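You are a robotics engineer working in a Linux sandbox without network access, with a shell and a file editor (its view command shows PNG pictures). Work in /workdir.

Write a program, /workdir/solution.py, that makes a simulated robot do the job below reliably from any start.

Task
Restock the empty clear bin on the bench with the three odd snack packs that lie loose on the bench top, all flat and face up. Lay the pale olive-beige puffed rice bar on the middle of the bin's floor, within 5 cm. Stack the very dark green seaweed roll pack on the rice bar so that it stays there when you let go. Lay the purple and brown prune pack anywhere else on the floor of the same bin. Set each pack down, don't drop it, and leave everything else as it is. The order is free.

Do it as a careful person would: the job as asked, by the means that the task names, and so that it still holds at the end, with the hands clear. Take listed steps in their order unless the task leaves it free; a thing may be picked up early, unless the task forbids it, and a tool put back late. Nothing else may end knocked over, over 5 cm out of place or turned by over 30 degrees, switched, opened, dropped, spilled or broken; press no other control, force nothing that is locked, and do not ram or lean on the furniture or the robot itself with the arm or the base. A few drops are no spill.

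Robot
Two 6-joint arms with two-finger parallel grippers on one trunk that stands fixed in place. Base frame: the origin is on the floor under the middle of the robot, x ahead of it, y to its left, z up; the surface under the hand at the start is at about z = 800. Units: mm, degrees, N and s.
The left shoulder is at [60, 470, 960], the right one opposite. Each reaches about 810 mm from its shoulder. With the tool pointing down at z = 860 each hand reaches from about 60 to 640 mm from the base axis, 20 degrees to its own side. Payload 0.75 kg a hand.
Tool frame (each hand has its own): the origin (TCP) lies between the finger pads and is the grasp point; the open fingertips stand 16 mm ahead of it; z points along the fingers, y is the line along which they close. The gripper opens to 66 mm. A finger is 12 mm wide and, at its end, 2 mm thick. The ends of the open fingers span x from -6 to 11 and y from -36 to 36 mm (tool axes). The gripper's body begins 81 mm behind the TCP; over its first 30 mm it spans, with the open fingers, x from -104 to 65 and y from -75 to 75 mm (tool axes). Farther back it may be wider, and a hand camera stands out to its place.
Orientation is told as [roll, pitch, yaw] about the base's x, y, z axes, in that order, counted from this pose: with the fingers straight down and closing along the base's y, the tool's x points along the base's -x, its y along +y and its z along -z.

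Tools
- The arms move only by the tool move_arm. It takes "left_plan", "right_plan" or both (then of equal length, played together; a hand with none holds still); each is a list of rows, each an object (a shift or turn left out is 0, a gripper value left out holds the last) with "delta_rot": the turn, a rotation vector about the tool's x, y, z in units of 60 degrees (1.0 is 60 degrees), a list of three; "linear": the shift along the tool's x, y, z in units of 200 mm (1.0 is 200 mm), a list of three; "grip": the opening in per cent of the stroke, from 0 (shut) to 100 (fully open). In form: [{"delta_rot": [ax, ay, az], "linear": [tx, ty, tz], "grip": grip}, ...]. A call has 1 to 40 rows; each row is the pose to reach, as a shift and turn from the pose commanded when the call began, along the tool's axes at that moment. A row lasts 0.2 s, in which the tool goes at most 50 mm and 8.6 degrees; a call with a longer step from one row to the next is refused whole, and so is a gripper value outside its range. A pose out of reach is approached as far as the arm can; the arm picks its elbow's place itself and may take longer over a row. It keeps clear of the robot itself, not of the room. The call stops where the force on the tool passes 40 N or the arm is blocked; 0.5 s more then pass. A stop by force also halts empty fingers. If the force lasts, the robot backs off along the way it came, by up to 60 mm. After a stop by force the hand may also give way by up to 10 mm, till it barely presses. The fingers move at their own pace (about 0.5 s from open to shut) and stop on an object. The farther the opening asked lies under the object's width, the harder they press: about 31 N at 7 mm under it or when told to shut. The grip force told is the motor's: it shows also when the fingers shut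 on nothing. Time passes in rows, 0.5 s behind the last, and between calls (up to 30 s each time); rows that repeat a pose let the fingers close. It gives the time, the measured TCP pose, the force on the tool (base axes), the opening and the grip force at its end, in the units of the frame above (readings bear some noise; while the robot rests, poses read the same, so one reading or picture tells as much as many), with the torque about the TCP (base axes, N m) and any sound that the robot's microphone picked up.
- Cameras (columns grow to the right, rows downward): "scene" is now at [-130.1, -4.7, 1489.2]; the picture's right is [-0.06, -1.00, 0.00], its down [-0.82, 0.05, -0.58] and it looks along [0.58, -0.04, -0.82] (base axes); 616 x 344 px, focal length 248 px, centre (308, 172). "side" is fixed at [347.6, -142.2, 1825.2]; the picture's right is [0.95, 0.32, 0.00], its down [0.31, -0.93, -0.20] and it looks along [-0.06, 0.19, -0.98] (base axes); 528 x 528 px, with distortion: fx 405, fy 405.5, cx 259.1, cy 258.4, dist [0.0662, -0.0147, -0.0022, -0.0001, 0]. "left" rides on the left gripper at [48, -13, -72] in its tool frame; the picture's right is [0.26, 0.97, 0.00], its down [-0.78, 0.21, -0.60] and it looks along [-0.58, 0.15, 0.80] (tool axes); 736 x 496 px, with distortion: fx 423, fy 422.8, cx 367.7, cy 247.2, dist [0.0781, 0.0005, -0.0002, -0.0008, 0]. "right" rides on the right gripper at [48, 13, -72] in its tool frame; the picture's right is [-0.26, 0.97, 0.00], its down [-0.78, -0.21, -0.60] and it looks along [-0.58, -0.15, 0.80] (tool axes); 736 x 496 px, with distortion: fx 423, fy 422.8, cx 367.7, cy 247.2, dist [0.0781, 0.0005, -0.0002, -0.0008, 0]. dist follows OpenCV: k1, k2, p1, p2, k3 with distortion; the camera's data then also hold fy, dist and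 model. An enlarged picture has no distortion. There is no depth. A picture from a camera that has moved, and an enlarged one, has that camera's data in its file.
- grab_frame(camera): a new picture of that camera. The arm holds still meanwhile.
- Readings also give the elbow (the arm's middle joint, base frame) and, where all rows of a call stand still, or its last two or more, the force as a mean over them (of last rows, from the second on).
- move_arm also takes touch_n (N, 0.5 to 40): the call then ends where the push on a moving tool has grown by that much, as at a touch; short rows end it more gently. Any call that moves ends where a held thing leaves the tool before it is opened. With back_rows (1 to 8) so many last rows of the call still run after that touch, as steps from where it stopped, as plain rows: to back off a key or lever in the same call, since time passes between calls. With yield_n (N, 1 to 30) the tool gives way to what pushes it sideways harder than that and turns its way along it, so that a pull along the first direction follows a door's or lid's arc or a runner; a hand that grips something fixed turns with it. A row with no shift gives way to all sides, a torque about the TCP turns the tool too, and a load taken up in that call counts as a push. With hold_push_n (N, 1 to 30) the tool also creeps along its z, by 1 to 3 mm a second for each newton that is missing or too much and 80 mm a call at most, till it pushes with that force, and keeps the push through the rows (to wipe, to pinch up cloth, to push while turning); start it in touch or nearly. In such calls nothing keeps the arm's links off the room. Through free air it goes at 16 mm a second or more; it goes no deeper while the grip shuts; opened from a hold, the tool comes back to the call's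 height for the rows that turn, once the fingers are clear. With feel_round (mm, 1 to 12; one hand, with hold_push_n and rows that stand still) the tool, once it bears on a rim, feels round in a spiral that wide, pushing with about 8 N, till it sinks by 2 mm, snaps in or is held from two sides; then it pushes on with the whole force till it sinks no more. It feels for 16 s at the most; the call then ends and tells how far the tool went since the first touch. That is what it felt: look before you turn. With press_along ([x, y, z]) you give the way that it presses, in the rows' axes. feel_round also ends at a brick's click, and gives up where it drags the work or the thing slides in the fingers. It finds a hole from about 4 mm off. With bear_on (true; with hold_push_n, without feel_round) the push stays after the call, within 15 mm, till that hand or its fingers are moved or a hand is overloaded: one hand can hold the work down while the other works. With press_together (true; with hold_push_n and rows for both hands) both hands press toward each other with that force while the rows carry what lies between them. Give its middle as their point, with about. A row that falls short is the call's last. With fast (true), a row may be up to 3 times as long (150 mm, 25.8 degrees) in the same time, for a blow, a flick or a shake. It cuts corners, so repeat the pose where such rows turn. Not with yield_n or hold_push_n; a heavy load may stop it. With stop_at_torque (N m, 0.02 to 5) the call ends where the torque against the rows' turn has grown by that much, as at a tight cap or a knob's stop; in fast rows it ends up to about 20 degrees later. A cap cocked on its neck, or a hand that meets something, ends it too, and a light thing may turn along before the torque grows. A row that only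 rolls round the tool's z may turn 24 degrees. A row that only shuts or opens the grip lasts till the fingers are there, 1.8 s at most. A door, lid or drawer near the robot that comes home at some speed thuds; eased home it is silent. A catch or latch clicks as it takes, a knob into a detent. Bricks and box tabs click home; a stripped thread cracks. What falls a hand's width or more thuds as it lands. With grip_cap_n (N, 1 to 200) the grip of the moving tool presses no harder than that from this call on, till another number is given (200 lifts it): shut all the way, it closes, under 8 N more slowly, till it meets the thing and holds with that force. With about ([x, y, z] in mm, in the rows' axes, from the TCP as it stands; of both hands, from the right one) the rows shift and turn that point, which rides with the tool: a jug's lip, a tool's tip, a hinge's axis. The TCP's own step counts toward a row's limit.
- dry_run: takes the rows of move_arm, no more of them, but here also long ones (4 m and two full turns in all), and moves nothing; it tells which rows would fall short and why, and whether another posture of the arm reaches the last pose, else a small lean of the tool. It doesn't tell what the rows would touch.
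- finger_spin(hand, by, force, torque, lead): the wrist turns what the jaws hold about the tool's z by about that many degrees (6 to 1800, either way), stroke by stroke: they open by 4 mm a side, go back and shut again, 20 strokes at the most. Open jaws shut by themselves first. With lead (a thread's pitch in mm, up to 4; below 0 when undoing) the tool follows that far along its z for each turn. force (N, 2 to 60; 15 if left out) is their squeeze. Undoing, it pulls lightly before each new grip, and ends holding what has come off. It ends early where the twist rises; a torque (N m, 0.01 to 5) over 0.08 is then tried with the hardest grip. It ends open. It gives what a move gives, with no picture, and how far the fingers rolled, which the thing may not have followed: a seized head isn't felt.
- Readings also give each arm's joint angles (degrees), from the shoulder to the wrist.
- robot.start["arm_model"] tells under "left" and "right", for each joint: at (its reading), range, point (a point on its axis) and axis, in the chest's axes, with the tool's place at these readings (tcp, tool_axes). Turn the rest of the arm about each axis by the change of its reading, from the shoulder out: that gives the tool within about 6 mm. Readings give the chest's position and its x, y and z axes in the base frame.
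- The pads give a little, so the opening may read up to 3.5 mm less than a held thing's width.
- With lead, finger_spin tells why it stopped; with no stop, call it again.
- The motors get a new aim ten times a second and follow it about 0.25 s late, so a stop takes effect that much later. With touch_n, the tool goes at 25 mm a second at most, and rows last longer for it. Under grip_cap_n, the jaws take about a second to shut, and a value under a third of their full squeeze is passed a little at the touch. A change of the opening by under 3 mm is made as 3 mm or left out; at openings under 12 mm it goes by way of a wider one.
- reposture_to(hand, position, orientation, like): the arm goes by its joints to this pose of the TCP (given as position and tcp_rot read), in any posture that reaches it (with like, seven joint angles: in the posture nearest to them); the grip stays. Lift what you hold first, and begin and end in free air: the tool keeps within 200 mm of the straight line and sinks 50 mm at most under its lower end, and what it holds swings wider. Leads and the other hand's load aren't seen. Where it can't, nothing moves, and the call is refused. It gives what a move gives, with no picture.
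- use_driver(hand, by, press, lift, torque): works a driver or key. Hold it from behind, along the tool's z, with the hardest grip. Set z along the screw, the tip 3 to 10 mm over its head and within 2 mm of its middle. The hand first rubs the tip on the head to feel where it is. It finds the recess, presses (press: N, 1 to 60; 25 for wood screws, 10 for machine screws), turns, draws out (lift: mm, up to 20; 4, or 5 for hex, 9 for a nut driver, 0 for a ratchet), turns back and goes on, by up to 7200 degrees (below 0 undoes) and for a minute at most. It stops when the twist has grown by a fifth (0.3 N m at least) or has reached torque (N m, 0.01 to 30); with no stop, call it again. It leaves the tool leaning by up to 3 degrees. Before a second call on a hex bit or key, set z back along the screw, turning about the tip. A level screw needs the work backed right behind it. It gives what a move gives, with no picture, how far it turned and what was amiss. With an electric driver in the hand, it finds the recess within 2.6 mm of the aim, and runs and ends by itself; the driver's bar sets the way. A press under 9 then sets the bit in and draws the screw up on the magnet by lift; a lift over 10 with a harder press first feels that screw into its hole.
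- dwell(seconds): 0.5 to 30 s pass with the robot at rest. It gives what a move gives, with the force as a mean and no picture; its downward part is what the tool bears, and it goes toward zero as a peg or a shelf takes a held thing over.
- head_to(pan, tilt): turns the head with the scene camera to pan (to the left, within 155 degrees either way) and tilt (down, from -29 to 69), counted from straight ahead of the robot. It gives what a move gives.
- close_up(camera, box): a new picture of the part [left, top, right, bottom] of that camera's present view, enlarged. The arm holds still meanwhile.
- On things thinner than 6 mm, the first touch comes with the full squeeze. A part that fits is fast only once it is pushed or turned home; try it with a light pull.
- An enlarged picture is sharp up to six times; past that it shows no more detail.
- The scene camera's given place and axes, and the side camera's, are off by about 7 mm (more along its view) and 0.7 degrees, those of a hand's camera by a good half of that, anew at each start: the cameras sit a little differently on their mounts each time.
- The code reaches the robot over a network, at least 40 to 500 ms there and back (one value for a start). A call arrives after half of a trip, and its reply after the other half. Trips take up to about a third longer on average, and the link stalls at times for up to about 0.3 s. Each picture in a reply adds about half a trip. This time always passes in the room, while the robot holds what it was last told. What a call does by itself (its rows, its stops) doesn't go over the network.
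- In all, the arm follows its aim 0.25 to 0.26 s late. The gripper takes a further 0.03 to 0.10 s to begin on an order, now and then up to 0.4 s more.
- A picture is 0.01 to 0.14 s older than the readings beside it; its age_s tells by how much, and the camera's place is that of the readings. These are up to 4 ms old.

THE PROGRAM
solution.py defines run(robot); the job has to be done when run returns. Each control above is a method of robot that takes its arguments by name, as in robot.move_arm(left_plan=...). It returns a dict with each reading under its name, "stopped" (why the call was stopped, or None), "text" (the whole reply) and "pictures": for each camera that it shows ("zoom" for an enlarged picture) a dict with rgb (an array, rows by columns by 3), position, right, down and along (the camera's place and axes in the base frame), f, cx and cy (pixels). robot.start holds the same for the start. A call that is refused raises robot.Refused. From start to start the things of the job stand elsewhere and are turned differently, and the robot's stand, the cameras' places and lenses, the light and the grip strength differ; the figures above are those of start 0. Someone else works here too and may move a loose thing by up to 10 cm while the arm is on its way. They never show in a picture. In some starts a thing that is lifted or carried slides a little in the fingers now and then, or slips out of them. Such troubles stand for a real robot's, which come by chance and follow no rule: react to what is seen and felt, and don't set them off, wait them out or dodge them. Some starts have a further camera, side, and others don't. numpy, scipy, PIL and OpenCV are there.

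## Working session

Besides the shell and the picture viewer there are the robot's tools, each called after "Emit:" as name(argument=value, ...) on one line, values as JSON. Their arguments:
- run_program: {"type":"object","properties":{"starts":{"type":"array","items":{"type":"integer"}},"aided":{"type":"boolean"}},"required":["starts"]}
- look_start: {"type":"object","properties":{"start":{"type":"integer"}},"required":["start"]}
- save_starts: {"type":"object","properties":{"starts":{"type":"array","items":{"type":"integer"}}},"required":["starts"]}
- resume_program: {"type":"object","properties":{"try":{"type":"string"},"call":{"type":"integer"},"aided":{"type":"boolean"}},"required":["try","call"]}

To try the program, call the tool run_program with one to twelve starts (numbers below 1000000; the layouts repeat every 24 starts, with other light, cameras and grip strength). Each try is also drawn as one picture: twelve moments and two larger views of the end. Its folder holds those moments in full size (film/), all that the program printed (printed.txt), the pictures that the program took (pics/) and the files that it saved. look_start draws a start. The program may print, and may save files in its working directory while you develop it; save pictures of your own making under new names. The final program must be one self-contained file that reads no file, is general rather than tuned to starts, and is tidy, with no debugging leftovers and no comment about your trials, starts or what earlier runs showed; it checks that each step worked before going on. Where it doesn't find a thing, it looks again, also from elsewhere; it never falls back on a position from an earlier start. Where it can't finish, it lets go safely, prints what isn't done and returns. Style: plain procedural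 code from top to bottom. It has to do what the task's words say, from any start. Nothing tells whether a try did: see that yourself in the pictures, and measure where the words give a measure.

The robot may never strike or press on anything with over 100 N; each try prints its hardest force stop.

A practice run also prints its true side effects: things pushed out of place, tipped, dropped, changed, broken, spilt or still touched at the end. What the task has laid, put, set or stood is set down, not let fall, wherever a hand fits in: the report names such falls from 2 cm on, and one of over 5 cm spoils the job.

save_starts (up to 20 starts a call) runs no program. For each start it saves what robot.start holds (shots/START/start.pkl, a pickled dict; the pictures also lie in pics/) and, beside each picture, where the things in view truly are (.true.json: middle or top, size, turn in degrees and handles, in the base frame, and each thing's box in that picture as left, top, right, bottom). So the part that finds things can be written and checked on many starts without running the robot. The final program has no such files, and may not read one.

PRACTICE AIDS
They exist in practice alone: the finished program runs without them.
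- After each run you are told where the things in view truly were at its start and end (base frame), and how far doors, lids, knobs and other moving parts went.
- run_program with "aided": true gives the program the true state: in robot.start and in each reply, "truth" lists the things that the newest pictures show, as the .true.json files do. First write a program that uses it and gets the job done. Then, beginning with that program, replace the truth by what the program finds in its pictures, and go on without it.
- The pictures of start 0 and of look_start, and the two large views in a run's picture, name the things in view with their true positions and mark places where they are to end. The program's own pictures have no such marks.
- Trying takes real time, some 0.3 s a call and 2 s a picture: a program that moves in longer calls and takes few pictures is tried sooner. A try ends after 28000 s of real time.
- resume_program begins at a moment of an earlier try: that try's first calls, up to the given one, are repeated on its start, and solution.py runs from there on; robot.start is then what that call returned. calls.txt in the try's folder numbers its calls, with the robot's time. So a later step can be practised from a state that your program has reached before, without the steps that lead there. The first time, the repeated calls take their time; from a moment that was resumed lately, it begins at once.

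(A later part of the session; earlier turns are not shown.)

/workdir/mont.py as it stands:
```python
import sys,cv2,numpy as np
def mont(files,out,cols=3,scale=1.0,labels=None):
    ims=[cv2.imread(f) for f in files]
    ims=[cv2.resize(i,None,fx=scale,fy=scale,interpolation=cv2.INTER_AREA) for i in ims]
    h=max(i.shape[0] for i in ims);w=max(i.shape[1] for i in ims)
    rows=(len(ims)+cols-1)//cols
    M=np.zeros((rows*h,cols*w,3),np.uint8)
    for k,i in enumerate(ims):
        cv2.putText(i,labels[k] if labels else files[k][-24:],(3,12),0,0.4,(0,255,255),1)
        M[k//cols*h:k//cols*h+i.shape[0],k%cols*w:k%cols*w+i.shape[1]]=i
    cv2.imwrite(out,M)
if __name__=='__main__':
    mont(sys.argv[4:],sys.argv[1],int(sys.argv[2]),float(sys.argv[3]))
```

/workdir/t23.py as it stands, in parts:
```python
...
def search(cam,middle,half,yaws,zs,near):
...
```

```bash
cd /workdir; sed -n 800,1200p src.py
```

```text
def look_close(job, hand, name, pack, radius, yaws=(-10, -5, 0, 5, 10), least=0.22):
    """Where the hand's camera sees a pack that should be near the given place, by this arm's own readings, or None."""
    cam, usable = hand_view(job, hand)
    here, level = read_pose(job, hand), job['packs'].get(name, pack)[2]
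    cam = moved_camera(cam, tool_axes(here), here[:3])
    score, rough = search_pack(cam, usable, name, pack[:3], (radius, radius), pack[3] + np.array(yaws))
    tilt = 4 + pack[4] / 2
    (rot, pos), fit, shown = fit_pack(cam, usable, name, (turn('z', rough[3]), rough[:3]), [15, 15, 8, tilt, tilt, 10])
    note(job, 'close', name, f'{score:.2f} {fit:.2f} {shown:.2f}', (as_pack(rot, pos) - pack).round(1), pic=(cam, name, (rot, pos)))
    if score < least or fit < 0.45 or shown < 0.4:
        return None
    if fit > 0.85 and shown > 0.68 and level < BENCH_Z + 15 and not in_bin(job, pack):
        learn_slant(job, hand, rot[:, 2])
    return as_pack(rot, along_ray(cam, pos, np.clip(pos[2], level - 4, level + 4)))


def memorise_grip(job, hand, name, rot, pos):
    job['grip'] = rot, pos, face_pattern(hand_view(job, hand)[0], name, rot, pos)
    job['held'] = pos


def look_held(job, hand, name):
    """Follows the gripped pack's middle in the tool frame. False if it isn't recognised between the fingers.

    It presses too lightly to be felt, so it is known by the pattern that it showed when it was gripped."""
    cam, _ = hand_view(job, hand)
    rot, pos, pattern = job['grip']
    found = []
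    for down, pitch in itertools.product(range(-2, 19, 2), range(-20, 21, 5)):
        turned, moved = turn('y', pitch) @ rot, pos + [0, 0, down]
        match = cv2.matchTemplate(face_pattern(cam, name, turned, moved, 20), pattern, cv2.TM_CCOEFF_NORMED)
        _, same, _, (column, row) = cv2.minMaxLoc(match)
        found.append((same - 0.008 * abs(down - 2) - 0.003 * abs(pitch), *(moved + turned @ [column - 20, row - 5, 0])))
    same, *place = max(found)
    note(job, 'held', name, f'{same:.2f}', (place - pos).round(), job['read'][hand + '_finger_force'], pic=(cam, name, (rot, np.array(place))), truth=name, hand=hand, held=(rot, np.array(place)))
    if same > 0.42:
        job['held'] = np.array(place)
    return same > 0.42


def see_bin(job, near=None):
    """The bin as the scene camera shows it, near a known place or anywhere on the bench, or None."""
    if near is None:
        cam = zoom(job, (410, 20, 850), 520)
        score, found = search_bin(cam, (415, 20), (126, 238), np.arange(-90, 90, 3))
    else:
        cam = zoom(job, np.r_[near[:2], 850], 560)
        score, found = search_bin(cam, near[:2], (105, 105), near[2] + np.arange(-15, 16, 3))
    note(job, 'bin', round(score, 2), found.round(1), pic=(cam, 'bin', (turn('z', found[2]), np.r_[found[:2], BENCH_Z])), truth='bin')
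    return found if score > 0.75 else None


def find_bin(job):
    """Finds the bin, or follows it with all that lies in it. False if it isn't seen."""
    found = see_bin(job, job['bin']) if 'bin' in job else None
    if found is None:
        found = see_bin(job)
    if found is None:
        return False
    for pack in job['packs'].values():
        if in_bin(job, pack) and np.linalg.norm(found[:2] - job['bin'][:2]) > 8:
            pack[:2] = found[:2] + turn('z', found[2])[:2, :2] @ bin_local(job, pack)
            pack[3] += found[2] - job['bin'][2]
    job['bin'] = found
    return True


def scene_usable(job, cam, hiding):
    usable = 1 - silhouette(cam, from_bin(job, [(-162, y, z) for y in (-40, 40) for z in (33, 92)]))
    for name, pack in hiding.items():
        usable &= 1 - pack_silhouette(cam, name, pack, 1)
    return usable


def measure_pack(job, name, rough, hiding):
    """A pack as an enlarged picture of the scene camera shows it near a rough place, or None."""
    cam = zoom(job, rough[:3], 1300)
    usable = scene_usable(job, cam, hiding)
    level = (FLOOR_Z if in_bin(job, rough) else BENCH_Z) + PACK_SIZE[name][2] / 2
    score, rough = search_pack(cam, usable, name, along_ray(cam, rough[:3], level), (18, 18), range(0, 360, 6))
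    pose, fit, shown = fit_pack(cam, usable, name, (turn('z', rough[3]), rough[:3]), [15, 15, 12, 6, 6, 10])
    pack = as_pack(pose[0], along_ray(cam, pose[1], level))
    note(job, 'scene', name, f'{score:.2f} {fit:.2f} {shown:.2f} dz {pose[1][2] - level:.0f}', pack.round(1), pic=(cam, name, pose), truth=name)
    return pack if score > 0.3 and fit > 0.6 and shown > 0.45 else None


def find_pack(job, wide, name, hiding):
    usable = scene_usable(job, wide, hiding)
    for _ in range(3):
        score, rough = search_pack(wide, usable, name, np.array([420, 0, BENCH_Z + 13]), (222, 522), range(0, 360, 8))
        if score < 0.22:
            break
        pack = measure_pack(job, name, rough, hiding)
        if pack is not None:
            return pack
        usable &= 1 - pack_silhouette(wide, name, rough)
    return None


def look_around(job, name):
    """Seeks a pack with the hands' cameras from above the bench. The pack, or None."""
    for hand, side in (('left', 1), ('right', -1)):
        pack = None
        for x, y in ((290, 360), (330, 130), (190, 150)):
            if pack is None and travel(job, hand, unwound(hand, np.array([x, side * y, 1060, 0, -10, 0]))):
                guess = np.array([x + 80, side * y, BENCH_Z + 13, 0, 0])
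                pack = look_close(job, hand, name, guess, 170, np.arange(0, 360, 8), 0.35)
        park(job, hand)
        if pack is not None:
            return pack - job['drift'][hand]
    return None


def survey(job, doubt):
    """Looks over the bench with the hands out of the way; the more doubt, the more views. False if the bin isn't seen."""
    for hand in PARK:
        park(job, hand)
    aim_head(job, (0, 18, -18)[doubt % 3])
    if not find_bin(job):
        return False
    wide, found = zoom(job, (410, 0, BENCH_Z), 430), {}
    for name in ('seaweed', 'prune', 'rice'):
        pack = find_pack(job, wide, name, found)
        if pack is not None:
            found[name] = pack
    for name, known in job['packs'].items():
        if name not in found and any(gap_between(pack, known) < -10 for pack in found.values()):
            found[name] = known
    for name, under in (('seaweed', 'rice'), ('prune', 'rice'), ('seaweed', 'prune')):
        if name in found and under in found and gap_between(found[name], found[under]) < -10:
            top = along_ray(wide, found[name][:3], found[under][2] + 19)
            borne = gap_to_box(top[None], found[under][[0, 1, 3]], PACK_HALF, np.inf) < -5
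            found[name][:3] = top if borne else (top + found[name][:3]) / 2
    for name in PACK_SIZE:
        pack = look_around(job, name) if name not in found and doubt > 1 else None
        if pack is not None:
            found[name] = pack
    job['packs'] = found
    job['clutter'] = clutter_map(job, wide)
    note(job, 'packs', {k: v.round() for k, v in found.items()}, clutter=wide)
    return True


# Handling

def as_read(job, hand, pack):
    """A pack or spot of the scene camera, as this arm's readings would have it."""
    return pack + job['drift'][hand]


def close_in(job, hand, name, lean, turned, stops):
    """Comes down on a pack, steering by the hand's camera. The pack by the arm's readings, or None.

    Each stop lies so far back along the fingers and so far up; one that isn't back is reached from straight above."""
    seen = job['packs'][name]
    pack = as_read(job, hand, seen)
    for done, (back, up) in enumerate(stops):
        goal = backed(grasp_pose(hand, name, pack + [0, 0, up, 0, 0], lean, turned), back)
        if not (done and back) and not (travel(job, hand, goal) and move(job, hand, [goal], 25)):
            return None
        if done and not settle(job, hand, goal, 3 if back > 45 else 1.5):
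            return None
        pack = look_close(job, hand, name, pack, 18 if done else 36)
        if pack is None:
            return None
    drift = np.r_[pack[:3] - seen[:3], wrap(pack[3] - seen[3]), 0]
    note(job, 'drift', hand, drift.round(1))
    if np.linalg.norm(drift[:2] - job['drift'][hand][:2]) > 40:
        return None
    job['drift'][hand] = drift
    return pack


def push(job, name, hand, lean, turned, start, end):
    """Slides a pack sideways with both fingertips."""
    job['misses'].append(('push', name, hand, turned))
    pack = close_in(job, hand, name, lean, turned, ((95, 0), (55, 0)))
    if pack is not None:
        first, last = [grasp_pose(hand, name, pack, lean, turned, ahead) for ahead in (start, end)]
        set_opening(job, hand, 40)
        if settle(job, hand, backed(first, 35), 2) and touch_down(job, hand, first, -tool_axes(first)[:, 2]):
            move(job, hand, [job['aim'][hand] + last - first], 8)
            move(job, hand, [job['aim'][hand] + (first - last) * 12 / abs(end - start)])
        rise(job, hand)
        set_opening(job, hand, OPEN)


def grip(job, name, hand, lean, turned):
    """Closes the fingers across a pack's width. False if they didn't get there."""
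    pack = close_in(job, hand, name, lean, turned, ((95, 0), (50, 0), (23, 0)))
    if pack is None:
        return False
    goal = grasp_pose(hand, name, pack, lean, turned)
    if not (settle(job, hand, backed(goal, 23), 1.2) and touch_down(job, hand, goal, -tool_axes(goal)[:, 2])):
        return False
    here = read_pose(job, hand)
    note(job, 'at grasp', (here - goal).round(1), job['read'][hand + '_ft_force'])
    job['set down'].discard(name)
    set_opening(job, hand, HOLD[name])
    note(job, 'shut', job['read'][hand + '_grip_width'], job['read'][hand + '_finger_force'], (read_pose(job, hand) - here).round(1))
    memorise_grip(job, hand, name, tool_axes(here).T @ turn('z', pack[3]), (pack[:3] - here[:3]) @ tool_axes(here))
    return True


def lay_pose(job, hand, name, plan):
    """The hand's pose that sets the held pack on its spot, with the fingertips still clear of what is under it."""
    *spot, yaw, _ = as_read(job, hand, np.r_[plan['spot'], plan['yaw'], 0])
    pose = np.r_[spot - tool_axes([0, 0, 0, 0, plan['lean'], yaw]) @ job['held'] - 2 * UP, 0, plan['lean'], yaw]
    return unwound(hand, raised(pose, max(pose[2], spot[2] + grasp_offset(name, plan['lean'])[2] + 4)))


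def still_there(job, goal):
    """Whether the bin, and the rice bar to be stacked on, are seen where they were."""
    found = see_bin(job, job['bin'])
    if found is None or np.linalg.norm(found[:2] - job['bin'][:2]) > 14:
        return False
    if goal != 'stack':
        return True
    rice = measure_pack(job, 'rice', job['packs']['rice'], {})
    return rice is not None and np.linalg.norm(rice[:2] - job['packs']['rice'][:2]) < 14


def lower(job, hand, name, plan, trusting):
    """Brings the held pack down to its spot. False if it may be lost or the hand was stopped high above."""
    pose = lay_pose(job, hand, name, plan)
    if travel(job, hand, pose) and move(job, hand, [raised(pose, pose[2] + 40)], 20):
        if not (look_held(job, hand, name) or trusting):
            return False
        pose = lay_pose(job, hand, name, plan)
        if settle(job, hand, raised(pose, pose[2] + 14), 1.5):
            touch_down(job, hand, pose + [0, 0, 1, 0, 0, 0], UP)
        note(job, 'down', (read_pose(job, hand) - pose).round(1), job['read'][hand + '_ft_force'], truth=name)
        if read_pose(job, hand)[2] < pose[2] + 14:
            return True
    job['misses'].append(('lay', name, hand, plan['lean']))
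    return False


def carry(job, name, goal, plan):
    """Carries the gripped pack till it is down (True) or seen lying somewhere. If the way stays barred, it goes back."""
    origin, pick = job['packs'].pop(name), plan['pick']
    hand, back = pick[1], {'goal': 'bench', 'spot': origin[:3], 'lean': pick[2], 'yaw': origin[3] + pick[3]}
    for attempt in range(6):
        held = rise(job, hand) and (attempt or look_held(job, hand, name))
        held = held and travel(job, hand, lay_pose(job, hand, name, plan)) and look_held(job, hand, name)
        if (attempt > 1 or held) and (attempt or still_there(job, plan['goal'])):
            if lower(job, hand, name, plan, attempt > 1):
                return True
        survey(job, 0)
        if name in job['packs']:
            break
        memorise_grip(job, hand, name, job['grip'][0], job['held'])
        plan = (attempt < 3 and plan_lay(job, name, goal, [pick])) or back
    return False


def transfer(job, name, goal, plan):
    """One try at bringing a pack toward its goal."""
    if plan.get('goal') != goal:
        job['misses'].append(('detour', name))
    if 'stroke' in plan:
        push(job, name, *plan['stroke'])
        return
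    hand, rice = plan['pick'][1], job['packs'].get('rice')
    # An arm's error changes with its posture, so it first sees the rice bar from where it is going to stack on it.
    sighted = (plan['goal'] == 'stack' and gap_between(job['packs'][name], rice) > 0
               and close_in(job, hand, 'rice', plan['lean'], plan['yaw'] - rice[3], ((160, 0), (0, 42))) is not None)
    drift = job['drift'][hand]
    gripped = grip(job, name, *plan['pick'][1:])
    if sighted:
        job['drift'][hand] = drift
    if gripped and carry(job, name, goal, plan):
        job['set down'].add(name)
    else:
        job['misses'].append(('pick', name, *plan['pick'][1:]))
    set_opening(job, hand, OPEN)
    rise(job, hand)


def amiss(job):
    """What is still to be done, in order, as (pack, goal)."""
    packs, todo = job['packs'], []
    lies = {name: name in packs and name in job['set down'] and in_bin(job, packs[name]) and packs[name][4] < 20
            for name in PACK_SIZE}
    stacked = (lies['seaweed'] and lies['rice'] and
               np.linalg.norm(((packs['seaweed'] - packs['rice'])[:3] @ turn('z', packs['rice'][3]))[:2] / (32, 20)) < 1)
    if not (lies['rice'] and np.linalg.norm(bin_local(job, packs['rice'])) < (47 if stacked else 40)):
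        todo.append(('rice', 'middle'))
    if not (lies['prune'] and packs['prune'][2] < FLOOR_Z + 15):
        todo.append(('prune', 'aside'))
    if not stacked:
        todo.append(('seaweed', 'stack'))
    return todo


def next_step(job, todo):
    """The step to take now, as (pack, goal, plan), or None.

    What lies on the rice bar or in its place goes aside before it. After it, a risky step waits for a safer one."""
    packs, risky = job['packs'], None
    steps = [step for step in todo if step[0] in packs]
    if ('rice', 'middle') in todo:
        places = [middle_place(job), *([packs['rice']] if 'rice' in packs else [])]
        blocking = [name for name in ('seaweed', 'prune')
                    if name in packs and min(gap_between(packs[name], place) for place in places) < 0]
        steps = [(name, 'aside') for name in blocking] + [step for step in steps if step[1] != 'stack']
    for name, goal in steps:
        plan = plan_lay(job, name, goal, pick_options(job, name, packs[name]))
        if plan and (plan['risk'] < 0.5 or ('rice', 'middle') in todo):
            return name, goal, plan
        if plan and (risky is None or plan['risk'] < risky[2]['risk']):
            risky = name, goal, plan
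    return risky


def run(robot):
    job = {'robot': robot, 'read': robot.start, 'packs': {}, 'misses': [], 'set down': set(),
           'aim': {}, 'given': {}, 'eye': {}, 'hull': {}, 'drift': {}, 'slant': dict.fromkeys(SHOULDER, np.zeros(3))}
    for hand in SHOULDER:
        pose = job['aim'][hand] = read_pose(job, hand)
        job['given'][hand] = moved_camera(robot.start['pictures'][hand], tool_axes(pose).T, -pose[:3] @ tool_axes(pose))
        job['eye'][hand], job['hull'][hand], job['drift'][hand] = dict(job['given'][hand]), hand_hull(hand), np.zeros(5)

    todo, doubt = amiss(job), 0
    for rounds_left in range(MAX_ROUNDS, -1, -1):
        seen = survey(job, doubt)
        todo = amiss(job) if seen else todo
        note(job, 'TODO', todo)
        if not todo or not rounds_left or doubt > 3:
            break
        look_again = not seen or (len(job['packs']) < 3 and doubt < 2)
        step = None if look_again else next_step(job, todo)
        doubt = 0 if step else doubt + 1
        if step:
            transfer(job, *step)

    for name, goal in todo:
        print(f'Not done: the {name} pack is not seen lying {GOAL_WORDS[goal]}.')
    if not todo:
        print('Done: the three packs lie in the bin as asked.')
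```

```bash
cd /workdir; cat dev.py build.py summ.py ends.py ed.py gp.py; ls runs | tail -12; cat runs/024_start31/notes.txt | cut -c1-220
```

```text
np.set_printoptions(suppress=True, linewidth=200, precision=2)
_n = [0]
def true_of(reply):
    th = {}
    for t in reply.get('truth', []):
        if t['name'] == 'egg yolk cake bin' and 'top' in t: th['bin'] = (t['top'][0], t['top'][1], t.get('yaw', 0) + 90)
        for k in ('rice', 'seaweed', 'prune'):
            if k in t['name']: th[k] = tuple(int(v) for v in (*t['centre'], *([t['yaw']] if 'yaw' in t else [])))
    return th
def note(job, *words, pic=None, truth=None, clutter=None, hand=None, held=None, file='notes.txt'):
    tail = ''
    if truth and 'truth' in job['read']: tail = 'T' + str(true_of(job['read']).get(truth))
    if held is not None and 'truth' in job['read'] and truth in true_of(job['read']):
        here = read_pose(job, hand); tail += ' inhand ' + str((tool_axes(here).T @ (np.array(true_of(job['read'])[truth][:3]) - here[:3])).round()) + ' est ' + str(held[1].round())
    if pic:
        cam, name, pose = pic
        im = (255 * (cam['rgb'][..., ::-1] / 255.) ** 0.7).astype(np.uint8)
        pts = bin_wires()[0] if name == 'bin' else pack_outline(name, 5 if words[0] == 'held' else 0)[0][:, 0]
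        for u in project(cam, pts @ pose[0].T + pose[1]): cv2.circle(im, np.int32(np.clip(u, -1e4, 1e4).round()), 1 if name == 'bin' else 2, (0, 0, 255), -1)
        _n[0] += 1; tail += f' #{_n[0]}'
        cv2.putText(im, f'{_n[0]} {words[0]}', (5, im.shape[0] - 8), 0, 0.9, (0, 255, 255), 2)
        cv2.imwrite(f'n{_n[0]:03d}.jpg', im)
    if clutter:
        _n[0] += 1; tail += f' #{_n[0]}'
        im = clutter['rgb'][..., ::-1].copy(); H = (job['clutter'] < 0).sum(2)
        for i, j in zip(*np.nonzero(H)):
            if i % 2 == 0 and j % 2 == 0: cv2.circle(im, np.int32(project(clutter, CLUTTER_CORNER + CLUTTER_CELL * [i, j, 0]).round()), 1, (255 - 36 * int(H[i, j]), 0, 36 * int(H[i, j])), -1)
        cv2.imwrite(f'n{_n[0]:03d}.jpg', im)
    line = ' '.join(map(str, (round(job['read']['t']), *words, tail))).replace('array', '').replace('np.float64', '').replace('np.int64', '')
    open(file, 'a').write(' '.join(line.split()) + '\n')
import sys,re
out=''
for f in sys.argv[1:]:
    s=open(f).read(); s=re.sub(r'^from (vis|plan|act) import \*\n','',s,flags=re.M); out+=s+'\n'
open('solution.py','w').write(out)
import sys,re,glob
for d in sorted(glob.glob(f'runs/{sys.argv[1]}_start*'), key=lambda p:int(p.split('start')[1])):
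    try: L=open(d+'/notes.txt').read().splitlines()
    except: print(d,'no notes'); continue
    plans=[l for l in L if ' plan ' in l]
    held=sorted(l.split()[3]+l.split()[2][0] for l in L if l.split()[1]=='held')
    close=[(float(l.split()[3]),float(l.split()[4])) for l in L if l.split()[1]=='close']
    bins=[float(l.split()[2]) for l in L if l.split()[1]=='bin']
    slide=max([sum(float(v)**2 for v in re.search(r'\[(.*?)\]',l).group(1).split())**.5 for l in L if l.split()[1]=='held' and float(l.split()[3])>0.42]+[0])
    print(d[5:].replace('_start','.'), 't',L[-1].split()[0],'R',sum(' TODO' in l for l in L),' '.join(l.split()[2][0]+l.split()[5] for l in plans),
      'push',sum(l.split()[1]=='push' and 'None' not in l for l in L),'stop',sum(' STOP' in l for l in L),'bin',min(bins),'close',min(c[0] for c in close) if close else None,min(c[1] for c in close) if close else None,
      'held',*held[:2],'along',*[l.split()[2] for l in L if l.split()[1]=='along'],'slide',round(slide), open(d+'/printed.txt').read()[:8].replace('\n','|'))
import glob, re, sys, numpy as np
def nums(s): return [float(x) for x in re.findall(r'-?\d+\.?\d*', s)]
for run in sorted(glob.glob(f'runs/{sys.argv[1]}_*'), key=lambda r: (r[:8], int(r.split('start')[1]))):
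    L = open(run + '/notes.txt').read().splitlines(); T = {}; E = {}; B = None; rows = []
    for l in L:
        w = l.split()
        if w[1] == 'bin':
            B = nums(l[l.index('['):l.index(']')]); TB = nums(l[l.index('T('):l.index(')')]) if 'T(' in l else None
        if w[1] == 'scene' and 'T(' in l: T[w[2]] = nums(l[l.index('T('):l.rindex(')')])
        if w[1] == 'packs':
            E = {k: nums(v) for k, v in re.findall(r"'(\w+)': \(\[(.*?)\]", l)}
            if len(E) == 3 and E['seaweed'][2] > 820:
                a = np.radians(E['rice'][3]); R = np.array([[np.cos(a), -np.sin(a)], [np.sin(a), np.cos(a)]])
                s = f"{run[5:8]}.{run[14:]} t{w[0]} est {((np.array(E['seaweed'][:2]) - E['rice'][:2]) @ R).round()} tilt {E['seaweed'][4]:.0f} dyaw {(E['seaweed'][3]-E['rice'][3]+90)%180-90:.0f} mid {np.hypot(E['rice'][0]-B[0], E['rice'][1]-B[1]):.0f}"
                if TB and 'rice' in T: s += f" | true {((np.array(T['seaweed'][:2]) - T['rice'][:2]) @ R).round()} z {T['seaweed'][2]:.0f} mid {np.hypot(T['rice'][0]-TB[0], T['rice'][1]-TB[1]):.0f}"
                print(s)
s=open('src.py').read()
def rep(a,b,new):
    global s
    i=s.index(a); j=s.index(b,i) if b else len(s)
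    s=s[:i]+new+s[j:]
def sub(a,b):
    global s
    assert s.count(a)==1,(a,s.count(a))
    s=s.replace(a,b)
def save(): open('src.py','w').write(s)
import glob, re, sys, subprocess
def pics_at(run, kinds=('shut',)):
    pics = [p for p in sorted(glob.glob(run + '/pics/*.png')) if re.search(r'(left|right)\.png', p) and '/000_' not in p]
    ev = [l.split() for l in open(run + '/notes.txt') if re.match(r'\d+ (close|shut|held|along) ', l)]
    assert len(ev) == len(pics), (len(ev), len(pics))
    return [(int(e[0]), e[1], p) for e, p in zip(ev, pics)]
if __name__ == '__main__':
    files = []
    for a in sys.argv[3:]:
        run, ts = a.split(':'); L = pics_at('runs/' + run)
        for t in ts.split(','): files.append(min(L, key=lambda x: abs(x[0] - int(t)))[2])
    subprocess.run(['python', 'mont.py', 'my/a.png', sys.argv[1], sys.argv[2], *files])
023_start61
023_start65
023_start71
023_start79
024_start31
024_start65
024_start71
024_start76
024_start80
024_start81
024_start85
024_start92
6 bin 1.01 [403. 123. 12.5] T(413.0, 115.0, 13.0) #1
6 scene seaweed 0.60 1.00 1.00 dz 12 [ 347.7 -136. 811. 130.6 5.6] T(362, -144, 811, 129) #2
6 scene prune 0.59 1.00 1.00 dz 2 [ 359.9 -255.8 811. 14.1 1.8] T(373, -266, 811, 14) #3
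6 scene rice 0.62 0.97 1.00 dz 7 [303.2 331. 814. -25.5 7.9] T(317, 325, 814, -27) #4
6 packs {'seaweed': ([ 348., -136., 811., 131., 6.]), 'prune': ([ 360., -256., 811., 14., 2.]), 'rice': ([303., 331., 814., -26., 8.])} #5
6 TODO [('rice', 'middle'), ('prune', 'aside'), ('seaweed', 'stack')]
6 plan rice middle risk 0.07 0.48 0.01 ('left', 10, 0) [ 24. -12.] 20 282
22 close rice 0.59 0.93 0.88 [18.6 -3.7 -2.2 3.9 -2.1] #6
22 slant left [-1.6 -5.5 0. ] [-0.8 -2.5 0. ]
26 close rice 0.23 0.00 0.59 [-5.3 28.6 -1.5 11. -4.6] #7
32 bin 1.01 [403. 123. 12.5] T(413.0, 115.0, 13.0) #8
32 scene seaweed 0.59 1.00 1.00 dz 12 [ 347.7 -136. 811. 130.6 5.6] T(362, -144, 811, 129) #9
32 scene prune 0.59 1.00 1.00 dz 2 [ 360.1 -255.8 811. 14. 1.7] T(373, -266, 811, 14) #10
32 scene rice 0.61 0.97 1.00 dz 3 [371.5 343.4 814. -26.7 3.3] T(385, 336, 814, -27) #11
32 packs {'seaweed': ([ 348., -136., 811., 131., 6.]), 'prune': ([ 360., -256., 811., 14., 2.]), 'rice': ([372., 343., 814., -27., 3.])} #12
32 TODO [('rice', 'middle'), ('prune', 'aside'), ('seaweed', 'stack')]
32 plan rice middle risk 0.11 0.52 0.05 ('left', 10, 0) [ 24. -12.] 20 282
44 close rice 0.61 0.97 0.96 [23.1 -9.2 -1.4 5.3 0.7] #13
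44 slant left [-0.5 -4. 0. ] [-1. -4.5 0. ]
48 close rice 0.54 0.98 0.69 [-6.8 0.7 1.7 -0.6 -0.5] #14
48 slant left [-0.3 3.5 0. ] [-1.1 -2.7 0. ]
52 close rice 0.44 0.82 0.75 [-1. 1.1 -0.9 -0. -1.4] #15
52 drift left [15.4 -7.4 -0.5 4.6 0. ]
58 at grasp [-1.1 0.8 0. -0.1 -0.3 -0.1] [-9.8, 5.4, -0.6]
61 shut 41.0 1.1 [ 0.6 -0.4 0.5 -0. 0.1 0. ]
67 held rice 0.82 [-3. 1. 4.] 0.9 T(384, 339, 959) inhand [ 3. -1. 5.] est [-2. 1. 8.] #16
71 held rice 0.76 [0. 0. 2.] 1.2 T(441, 117, 971) inhand [ 1. -2. 6.] est [ 1. -0. 6.] #17
71 bin 1.0 [405. 123. 12.5] T(413.0, 115.0, 13.0) #18
76 held rice 0.76 [-3. 1. 4.] 1.0 T(444, 111, 866) inhand [ 1. -1. 6.] est [-2. 1. 8.] #19
86 down [-0.6 0.9 0.6 -0.2 -0.2 -0. ] [-6.2, 4.0, 3.5] T(441, 113, 821)
96 bin 1.0 [405. 123. 12.5] T(413.0, 115.0, 13.0) #20
96 scene seaweed 0.59 1.00 1.00 dz 13 [ 347.6 -136. 811. 130.6 5.7] T(362, -144, 811, 129) #21
96 scene prune 0.59 1.00 1.00 dz 2 [ 360.1 -255.8 811. 14. 1.7] T(373, -266, 811, 14) #22
96 scene rice 0.57 1.00 1.00 dz 4 [425.8 119.7 818. 101.4 3.2] T(441, 112, 816) #23
96 packs {'seaweed': ([ 348., -136., 811., 131., 6.]), 'prune': ([ 360., -256., 811., 14., 2.]), 'rice': ([426., 120., 818., 101., 3.])} #24
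96 TODO [('prune', 'aside'), ('seaweed', 'stack')]
96 plan prune aside risk 0.27 0.27 0.04 ('right', 10, 0) [-60. 0.] 20 88
108 close prune 0.59 1.00 0.79 [ 18.1 -11.8 2.2 0.7 0.6] #25
108 slant right [ 1.7 -1.6 0. ] [ 0.8 -0.8 0. ]
111 close prune 0.55 0.98 0.72 [-3.5 2.4 -0.5 0.8 -1.1] #26
111 slant right [1.1 0.6 0. ] [ 1.4 -0.5 0. ]
115 close prune 0.51 1.00 0.72 [-1. 1.3 -1. 0.2 -0.5] #27
115 slant right [0.4 0.7 0. ] [ 1.6 -0.2 0. ]
115 drift right [13.6 -8.2 0.8 1.8 0. ]
126 at grasp [ 1.1 -0. -0. 0. 0.1 -0.1] [1.4, 1.6, 5.4]
130 shut 33.9 1.9 [ 0.7 -2.3 -1.2 0.1 -0.3 0.2]
135 held prune 0.85 [ 1. -0. -0.] 0.8 T(369, -268, 957) inhand [5. 1. 8.] est [4. 0. 7.] #28
140 held prune 0.62 [ 1. -0. 2.] 1.2 T(350, 78, 968) inhand [ 4. -0. 7.] est [4. 0. 9.] #29
140 bin 0.99 [404. 123. 12.] T(413.0, 115.0, 13.0) #30
146 held prune 0.68 [ 1. -0. 2.] 0.9 T(363, 100, 858) inhand [ 5. -1. 8.] est [4. 0. 9.] #31
150 down [-1. -0.9 0.6 0.1 -0.1 0.1] [4.3, 6.9, 3.7] T(362, 99, 819)
161 bin 1.0 [404. 123. 12.] T(413.0, 115.0, 13.0) #32
161 scene seaweed 0.59 1.00 1.00 dz 12 [ 347.7 -136. 811. 130.6 5.6] T(362, -144, 811, 129) #33
161 scene prune 0.51 1.00 1.00 dz 2 [348.2 108.4 815. 91. 0.6] T(362, 101, 813) #34
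161 scene rice 0.56 1.00 1.00 dz 4 [425.9 119.8 818. 101.4 3. ] T(441, 112, 816) #35
161 packs {'seaweed': ([ 348., -136., 811., 131., 6.]), 'prune': ([348., 108., 815., 91., 1.]), 'rice': ([426., 120., 818., 101., 3.])} #36
161 TODO [('seaweed', 'stack')]
161 plan seaweed push risk 0.26 0.3 ('right', 0, 270, 45, -30)
171 close seaweed 0.55 1.00 0.84 [ 4.5 -1.3 0.4 -3.2 -3.6] #37
171 slant right [1.7 1.1 0. ] [2.5 0.3 0. ]
175 close seaweed 0.52 0.98 0.75 [-2.4 1.7 -1. 1. -0.6] #38
175 slant right [-0.3 1.4 0. ] [2.3 1. 0. ]
175 drift right [15.8 -7.8 0.2 -0.3 0. ]
200 bin 1.01 [403. 123. 12.5] T(413.0, 115.0, 13.0) #39
200 scene seaweed 0.54 1.00 1.00 dz 5 [ 299.5 -174.1 811. 129.9 2. ] T(314, -184, 809) #40
200 scene prune 0.51 1.00 1.00 dz 2 [348.2 108.4 815. 91. 0.6] T(362, 101, 813) #41
200 scene rice 0.56 1.00 1.00 dz 4 [425.9 119.8 818. 101.5 3.1] T(441, 112, 816) #42
200 packs {'seaweed': ([ 299., -174., 811., 130., 2.]), 'prune': ([348., 108., 815., 91., 1.]), 'rice': ([426., 120., 818., 101., 3.])} #43
200 TODO [('seaweed', 'stack')]
200 plan seaweed stack risk 0.16 0.2 0.11 ('left', 40, 180) [22. -8.] 40 12
210 close rice 0.48 0.95 0.81 [ 4.8 -2.2 3.6 2.7 1.7] #44
218 close rice 0.35 0.76 0.68 [ 8.1 -3.7 -2.6 6.8 1.5] #45
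218 drift left [ 28.2 -13.4 0.5 14.1 0. ]
226 close seaweed 0.36 1.00 0.68 [-17. 2.6 6.6 -6.5 5.7] #46
232 close seaweed 0.26 0.74 0.91 [-0.1 6.7 -4.6 -2.9 -0.5] #47
239 close seaweed 0.17 0.65 1.00 [ 3.4 -0.5 -2.9 0.7 -3.6] #48
247 bin 1.0 [405. 123. 12.5] T(413.0, 115.0, 13.0) #49
247 scene seaweed 0.54 1.00 1.00 dz 5 [ 299.5 -174.1 811. 129.8 2. ] T(314, -184, 809) #50
247 scene prune 0.51 1.00 1.00 dz 2 [348.2 108.4 815. 91. 0.6] T(362, 101, 813) #51
247 scene rice 0.56 1.00 1.00 dz 4 [425.9 119.8 818. 101.5 3.1] T(441, 112, 816) #52
247 packs {'seaweed': ([ 299., -174., 811., 130., 2.]), 'prune': ([348., 108., 815., 91., 1.]), 'rice': ([426., 120., 818., 101., 3.])} #53
247 TODO [('seaweed', 'stack')]
247 plan seaweed stack risk 0.57 0.61 0.03 ('right', 40, 0) [20. -8.] 40 28
258 close rice 0.47 0.98 0.62 [-1.9 8.5 5.2 2.9 2.4] #54
265 close rice 0.41 0.74 0.56 [-0.5 -1.9 -0.9 -1.6 -3.2] #55
265 drift right [14.9 -0.5 3.1 0.9 0. ]
274 close seaweed 0.36 1.00 0.53 [ -8.1 -21.6 -6.7 0.1 1.4] #56
277 close seaweed 0.37 0.95 0.87 [-2.2 4.7 -2.9 0.8 -0.3] #57
277 slant right [-0.5 -3.1 0. ] [ 2.1 -0.5 0. ]
280 close seaweed 0.31 0.93 0.85 [ 4.6 0.1 -1.8 0.3 0.6] #58
280 slant right [-3.1 -2.1 0. ] [ 0.5 -1.6 0. ]
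280 drift right [ 13.6 -23.9 -4. 2.1 0. ]
288 at grasp [ 0.9 -0.2 0.6 -0.1 0.3 0.1] [6.3, -1.1, 4.5]
296 shut 38.4 0.0 [-2.9 -0.2 -0.5 0.6 0.1 -0.3]
302 held seaweed 0.57 [ 1. -1. 5.] 0.1 T(304, -190, 966) inhand [-9. -4. 12.] est [ 2. -0. 13.] #59
308 held seaweed 0.49 [10. 1. -6.] 0.1 T(443, 103, 959) inhand [-1. -5. 23.] est [11. 2. 2.] #60
308 bin 0.95 [396. 123. 13.] T(413.0, 115.0, 13.0) #61
308 scene rice 0.58 1.00 1.00 dz 3 [425.9 119.9 818. 101.2 2.8] T(441, 112, 816) #62
313 held seaweed 0.47 [10. 1. -6.] 0.4 T(458, 115, 878) inhand [-0. -7. 22.] est [11. 2. 2.] #63
319 down [-3.6 -3.9 -1.2 -0.2 -0. 0.4] [11.0, 22.8, -0.4] T(461, 118, 837)
329 bin 1.0 [404. 123. 12.] T(413.0, 115.0, 13.0) #64
329 scene seaweed 0.36 0.51 1.00 dz 3 [ 441.8 111.8 815. -142.1 9.8] T(466, 119, 833) #65
329 scene prune 0.51 1.00 1.00 dz 2 [348.2 108.4 815. 91. 0.6] T(362, 101, 813) #66
329 scene rice 0.46 0.68 1.00 dz 3 [414.9 117.6 818. 101.7 2.1] T(441, 112, 816) #67
329 packs {'prune': ([348., 108., 815., 91., 1.]), 'rice': ([415., 118., 818., 102., 2.])} #68
329 TODO [('seaweed', 'stack')]
334 bin 0.99 [394. 119. 13.] T(413.0, 115.0, 13.0) #69
334 scene seaweed 0.37 0.50 1.00 dz 4 [ 439.6 108.8 815. -145.3 6.4] T(466, 119, 833) #70
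334 scene prune 0.51 1.00 1.00 dz 1 [346.5 104.6 815. 91.1 0.5] T(362, 101, 813) #71
334 scene rice 0.45 0.71 1.00 dz 2 [413.2 114.1 818. 100.8 5.2] T(441, 112, 816) #72
334 packs {'prune': ([346., 105., 815., 91., 1.]), 'rice': ([413., 114., 818., 101., 5.])} #73
334 TODO [('seaweed', 'stack')]
339 bin 1.0 [407. 126. 12.5] T(413.0, 115.0, 13.0) #74
339 scene seaweed 0.36 0.54 1.00 dz 3 [ 445.5 115.2 815. -141.3 11.1] T(466, 119, 833) #75
339 scene prune 0.51 1.00 1.00 dz 3 [351.7 111.7 815. 91.1 1. ] T(362, 101, 813) #76
339 scene rice 0.45 0.67 0.99 dz 7 [419.3 120.8 818. 101.6 8.3] T(441, 112, 816) #77
344 close seaweed 0.06 0.38 0.78 [ -26.3 -183.2 2.5 5.9 0.6] #78
348 close seaweed 0.47 0.71 1.00 [60.3 -9. -1.5 41.9 3. ] #79
351 packs {'prune': ([352., 112., 815., 91., 1.]), 'rice': ([419., 121., 818., 102., 8.]), 'seaweed': ([442., 134., 811., 28., 3.])} #80
351 TODO [('seaweed', 'stack')]
351 plan seaweed stack risk 0.78 0.82 0.73 ('left', 40, 0) [11. -8.] 40 12
358 close seaweed 0.29 0.51 0.78 [ 8. 13.1 -1.9 8.8 6.1] #81
360 STOP left stopped in row 5 (left hand): the force on the tool passed its limit at 40 N (the readings are from after the stop); the commanded pose is now the measured one [435. 76. 911. -5. 40. 45.] [12.0, -21.6, 4.4]
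367 bin 1.01 [414. 117. 14.] T(423.0, 109.0, 14.0) #82
367 scene seaweed 0.36 0.56 1.00 dz 3 [ 453.1 106.7 815. -139.8 10.4] T(478, 115, 832) #83
367 scene prune 0.51 1.00 1.00 dz 1 [358.1 101.7 815. 91.8 0.7] T(372, 94, 813) #84
367 scene rice 0.46 0.71 0.97 dz 3 [425.5 112.7 818. 102.7 8. ] T(451, 107, 815) #85
367 packs {'prune': ([358., 102., 815., 92., 1.]), 'rice': ([426., 113., 818., 103., 8.]), 'seaweed': ([428., 122., 836., 29., 3.])} #86
367 TODO []
```

```bash
cd /workdir; r=runs/024_start31; python mont.py my/a.png 4 0.55 $r/n044.jpg $r/n045.jpg $r/n046.jpg $r/n047.jpg $r/n048.jpg $r/n058.jpg $r/n059.jpg $r/n060.jpg $r/n063.jpg $r/n065.jpg $r/n067.jpg $r/n079.jpg
```

```text
(no output)
```

View /workdir/my/a.png

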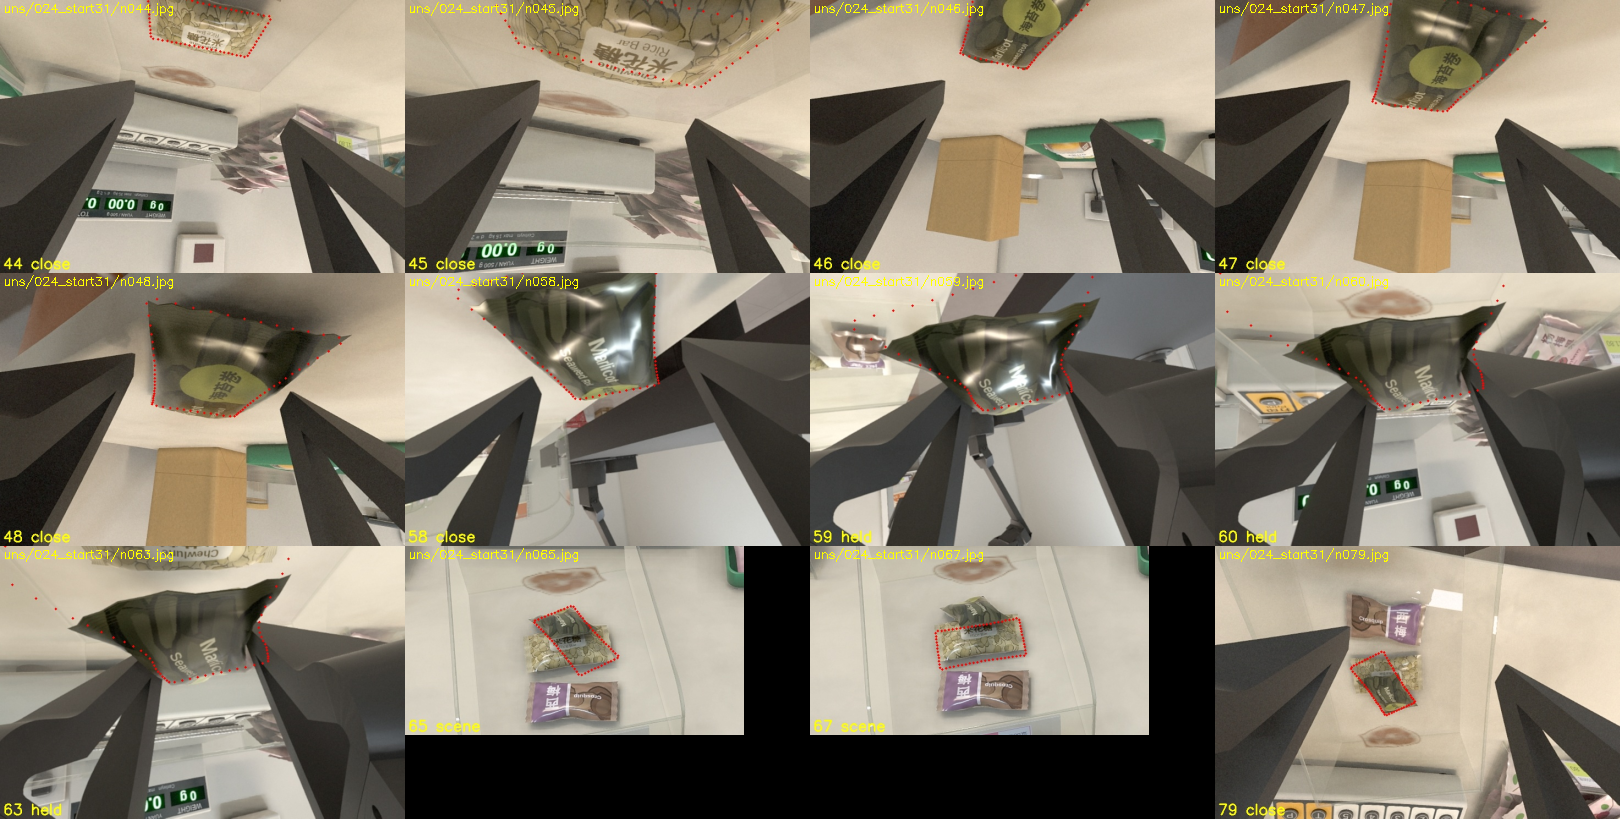

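```bash
cd /workdir; cat > st2.py <<'E'
import glob, re, sys, numpy as np
def nums(s): return [float(x) for x in re.findall(r'-?\d+\.?\d*', s)]
rows=[]
for run in sorted(glob.glob('runs/01[89]_*')+glob.glob('runs/02*_*')):
    try: L = open(run + '/notes.txt').read().splitlines()
    except: continue
    plan=None; down=False; T={}; ry=None; held=''
    for l in L:
        w=l.split()
        if w[1]=='plan': plan=l if w[2:4]==['seaweed','stack'] else None; down=False
        if w[1]=='held' and 'inhand' in l: held=l[l.index('inhand'):l.index('#')]+w[3]
        if w[1]=='down' and plan: down=True
        if w[1]=='scene' and 'T(' in l:
            T[w[2]]=nums(l[l.index('T('):l.rindex(')')])
            if w[2]=='rice' and not down: ry=nums(l[l.index('['):l.index(']')])[3]
        if w[1]=='packs' and down:
            down=False
            m=re.search(r"\('(\w+)', (-?\d+), (-?\d+)\) \[.*\] (-?\d+) (-?\d+)",plan)
            if not m or 'rice' not in T: continue
            a=np.radians(float(m[5])); R=np.array([[np.cos(a),-np.sin(a)],[np.sin(a),np.cos(a)]])
            off=(np.array(T['seaweed'][:2])-T['rice'][:2])@R
            rows.append((int(m[4]),int(m[2]),f"{run[5:8]}.{run[14:]}/{int(run[14:])%24} {m[1][0]} pick {m[2]} lay {m[4]} cross {(float(m[5])-ry+90)%180-90:.0f} off(tool) {off.round()} z {T['seaweed'][2]:.0f} {held}"))
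for r in sorted(rows): print(r[2])
E
python st2.py
```

```text
018.43/19 r pick 0 lay 0 cross 36 off(tool) [-4.  3.] z 837 inhand [8. 1. 8.] est [ 2. -1. 9.] 0.62
022.44/20 r pick 0 lay 0 cross 49 off(tool) [-4.  1.] z 838 inhand [7. 8. 7.] est [ 3. -0. 8.] 0.62
022.49/1 r pick 0 lay 0 cross -55 off(tool) [ 1. -6.] z 836 inhand [3. 0. 9.] est [4. 0. 7.] 0.59
022.53/5 r pick 0 lay 0 cross -54 off(tool) [ 3. -7.] z 836 inhand [-2. -0. 6.] est [ 1. 2. 12.] 0.68
018.39/15 r pick 0 lay 10 cross -30 off(tool) [-220.  -33.] z 809 inhand [12. -1. 11.] est [-3. -3. 21.] 0.54
018.39/15 r pick 0 lay 10 cross -30 off(tool) [-227.  -25.] z 809 inhand [10. -0. 10.] est [ 1. -2. 15.] 0.80
018.39/15 r pick 0 lay 10 cross -33 off(tool) [-76. -38.] z 813 inhand [130. 64. 55.] est [14. -5. 13.] 0.23
018.27/3 r pick 10 lay 10 cross 15 off(tool) [-1. -4.] z 837 inhand [ 0. -0. 14.] est [4. 0. 7.] 0.58
018.33/9 r pick 10 lay 10 cross 18 off(tool) [-1.  4.] z 837 inhand [ 1. -1. 11.] est [ 3. -1. 8.] 0.55
018.37/13 l pick 10 lay 10 cross -9 off(tool) [3. 7.] z 836 inhand [ 0. -0. 19.] est [ 1. 3. 19.] 0.56
018.39/15 r pick 10 lay 10 cross -30 off(tool) [-231.  -21.] z 809 inhand [12. -2. 14.] est [ 2. -3. 21.] 0.62
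018.39/15 r pick 10 lay 10 cross -30 off(tool) [-237.  -16.] z 809 inhand [11. -4. 14.] est [-0. -4. 26.] 0.61
018.39/15 r pick 10 lay 10 cross -30 off(tool) [-241.  -10.] z 809 inhand [ 5. -3. 13.] est [ 2. -1. 15.] 0.77
018.39/15 r pick 10 lay 10 cross -30 off(tool) [-246.   -6.] z 809 inhand [11. -3. 11.] est [-1. -3. 22.] 0.59
018.39/15 r pick 10 lay 10 cross -45 off(tool) [-247.  -79.] z 809 inhand [ 7. -2. 10.] est [ 2. -2. 11.] 0.80
018.44/20 r pick 10 lay 10 cross 16 off(tool) [-4. -0.] z 836 inhand [-6. -5. 12.] est [ 1. -0. 12.] 0.76
022.59/11 r pick 10 lay 10 cross 19 off(tool) [-5.  5.] z 837 inhand [-1. -3. 13.] est [ 1. -1. 10.] 0.60
022.60/12 r pick 10 lay 10 cross 17 off(tool) [-3. -1.] z 837 inhand [-2. -4. 11.] est [ 1. 0. 11.] 0.77
023.48/0 r pick 10 lay 10 cross 74 off(tool) [2. 4.] z 836 inhand [ 1. 4. 13.] est [ 3. -1. 13.] 0.65
024.81/9 r pick 10 lay 10 cross -42 off(tool) [ 3. -2.] z 836 inhand [-0. 1. 13.] est [ 4. -1. 8.] 0.48
024.92/20 r pick 10 lay 10 cross 15 off(tool) [-2.  5.] z 836 inhand [-4. -5. 10.] est [ 2. -1. 10.] 0.74
018.24/0 r pick 20 lay 20 cross 18 off(tool) [-17.   4.] z 835 inhand [11. 3. 12.] est [ 2. -2. 16.] 0.61
018.32/8 r pick 20 lay 20 cross -41 off(tool) [-2. -6.] z 836 inhand [3. 1. 8.] est [ 5. 2. 12.] 0.55
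018.42/18 r pick 20 lay 20 cross -33 off(tool) [1. 0.] z 836 inhand [ 9. -6. 14.] est [ 7. 1. 16.] 0.30
022.32/8 r pick 20 lay 20 cross -40 off(tool) [ 2. -4.] z 836 inhand [1. 1. 7.] est [5. 1. 9.] 0.51
022.39/15 r pick 20 lay 20 cross -47 off(tool) [-8. -2.] z 837 inhand [7. 2. 8.] est [ 1. -1. 15.] 0.64
022.43/19 r pick 20 lay 20 cross -23 off(tool) [ 3. -7.] z 835 inhand [ 8. -5. 8.] est [ 2. 0. 11.] 0.57
022.52/4 r pick 20 lay 20 cross -32 off(tool) [-10.  -2.] z 836 inhand [10. -1. 4.] est [ 5. -1. 13.] 0.40
023.47/23 l pick 20 lay 20 cross -51 off(tool) [-2. -6.] z 837 inhand [1. 0. 8.] est [ 6. -0. 6.] 0.70
023.71/23 l pick 20 lay 20 cross -51 off(tool) [18.  2.] z 833 inhand [-10. -2. 13.] est [ 3. -1. 7.] 0.68
024.76/4 r pick 20 lay 20 cross 17 off(tool) [-22.  -3.] z 835 inhand [7. 0. 2.] est [-2. 1. 9.] 0.50
018.31/7 l pick 30 lay 20 cross -39 off(tool) [ 1. -1.] z 836 inhand [ 2. 1. 11.] est [ 3. -1. 9.] 0.65
023.55/7 l pick 30 lay 20 cross -48 off(tool) [-10.  -7.] z 836 inhand [12. 1. 7.] est [6. 1. 8.] 0.64
023.79/7 l pick 30 lay 20 cross 34 off(tool) [2. 4.] z 836 inhand [ 8. -3. 5.] est [ 6. -0. 8.] 0.69
022.58/10 r pick 20 lay 30 cross -32 off(tool) [-10.  -1.] z 837 inhand [-5. 11. 15.] est [ 2. 0. 11.] 0.42
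023.71/23 r pick 20 lay 30 cross -47 off(tool) [ 31. -35.] z 822 inhand [ 5. -4. 7.] est [3. 1. 6.] 0.60
024.71/23 r pick 20 lay 30 cross -47 off(tool) [ 2. -5.] z 836 inhand [ 7. -4. 7.] est [ 5. -1. 9.] 0.66
018.26/2 r pick 30 lay 30 cross -32 off(tool) [-7.  3.] z 837 inhand [ 1. 3. 11.] est [ 3. 1. 11.] 0.63
018.37/13 r pick 30 lay 30 cross -24 off(tool) [19. -8.] z 833 inhand [ 3. 7. 10.] est [ 5. -4. 20.] 0.57
022.24/0 r pick 30 lay 30 cross 18 off(tool) [-8.  7.] z 836 inhand [7. 6. 5.] est [7. 2. 6.] 0.49
023.61/13 r pick 30 lay 30 cross -20 off(tool) [-8. -6.] z 836 inhand [ 5. 10. 9.] est [10. 0. 11.] 0.50
023.65/17 r pick 30 lay 30 cross -29 off(tool) [-11. -15.] z 835 inhand [12. 0. 3.] est [ 7. -0. 8.] 0.55
024.80/8 r pick 30 lay 30 cross 62 off(tool) [3. 6.] z 835 inhand [ 7. -0. 9.] est [4. 1. 9.] 0.68
024.85/13 r pick 30 lay 30 cross -19 off(tool) [-14.   2.] z 836 inhand [-4. 9. 7.] est [ 2. -1. 12.] 0.52
018.47/23 r pick 20 lay 40 cross -44 off(tool) [1. 0.] z 836 inhand [12. -6. 8.] est [ 4. -3. 14.] 0.64
022.31/7 r pick 30 lay 40 cross -72 off(tool) [-135. -175.] z 809 inhand [-2. -7. 21.] est [7. 2. 6.] 0.60
022.31/7 r pick 30 lay 40 cross -72 off(tool) [-136. -176.] z 809 inhand [-1. -7. 23.] est [11. 2. 4.] 0.57
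022.31/7 r pick 30 lay 40 cross -72 off(tool) [-138. -177.] z 809 inhand [-1. -7. 23.] est [ 5. 2. 11.] 0.56
022.31/7 r pick 30 lay 40 cross -72 off(tool) [-140. -171.] z 809 inhand [-6. -5. 13.] est [9. 2. 6.] 0.64
022.31/7 r pick 30 lay 40 cross -72 off(tool) [-141. -171.] z 809 inhand [-2. -7. 22.] est [4. 2. 9.] 0.56
022.31/7 r pick 30 lay 40 cross -72 off(tool) [-143. -173.] z 809 inhand [-1. -7. 23.] est [8. 3. 5.] 0.50
022.31/7 r pick 30 lay 40 cross -72 off(tool) [-145. -174.] z 809 inhand [ 0. -7. 23.] est [6. 2. 9.] 0.50
022.31/7 r pick 30 lay 40 cross -72 off(tool) [-146. -164.] z 809 inhand [-5. -4. 15.] est [11. 3. 3.] 0.49
022.31/7 r pick 30 lay 40 cross -73 off(tool) [-146. -164.] z 809 inhand [-0. -7. 22.] est [10. 2. 3.] 0.51
022.31/7 r pick 30 lay 40 cross -73 off(tool) [-150. -158.] z 809 inhand [-5. -5. 14.] est [10. 2. 6.] 0.52
024.31/7 r pick 40 lay 40 cross -73 off(tool) [25. -6.] z 833 inhand [-0. -7. 22.] est [11. 2. 2.] 0.47
024.65/17 r pick 40 lay 40 cross -72 off(tool) [-23.  -1.] z 832 inhand [27. -4. 25.] est [-2. -4. 21.] 0.79
```

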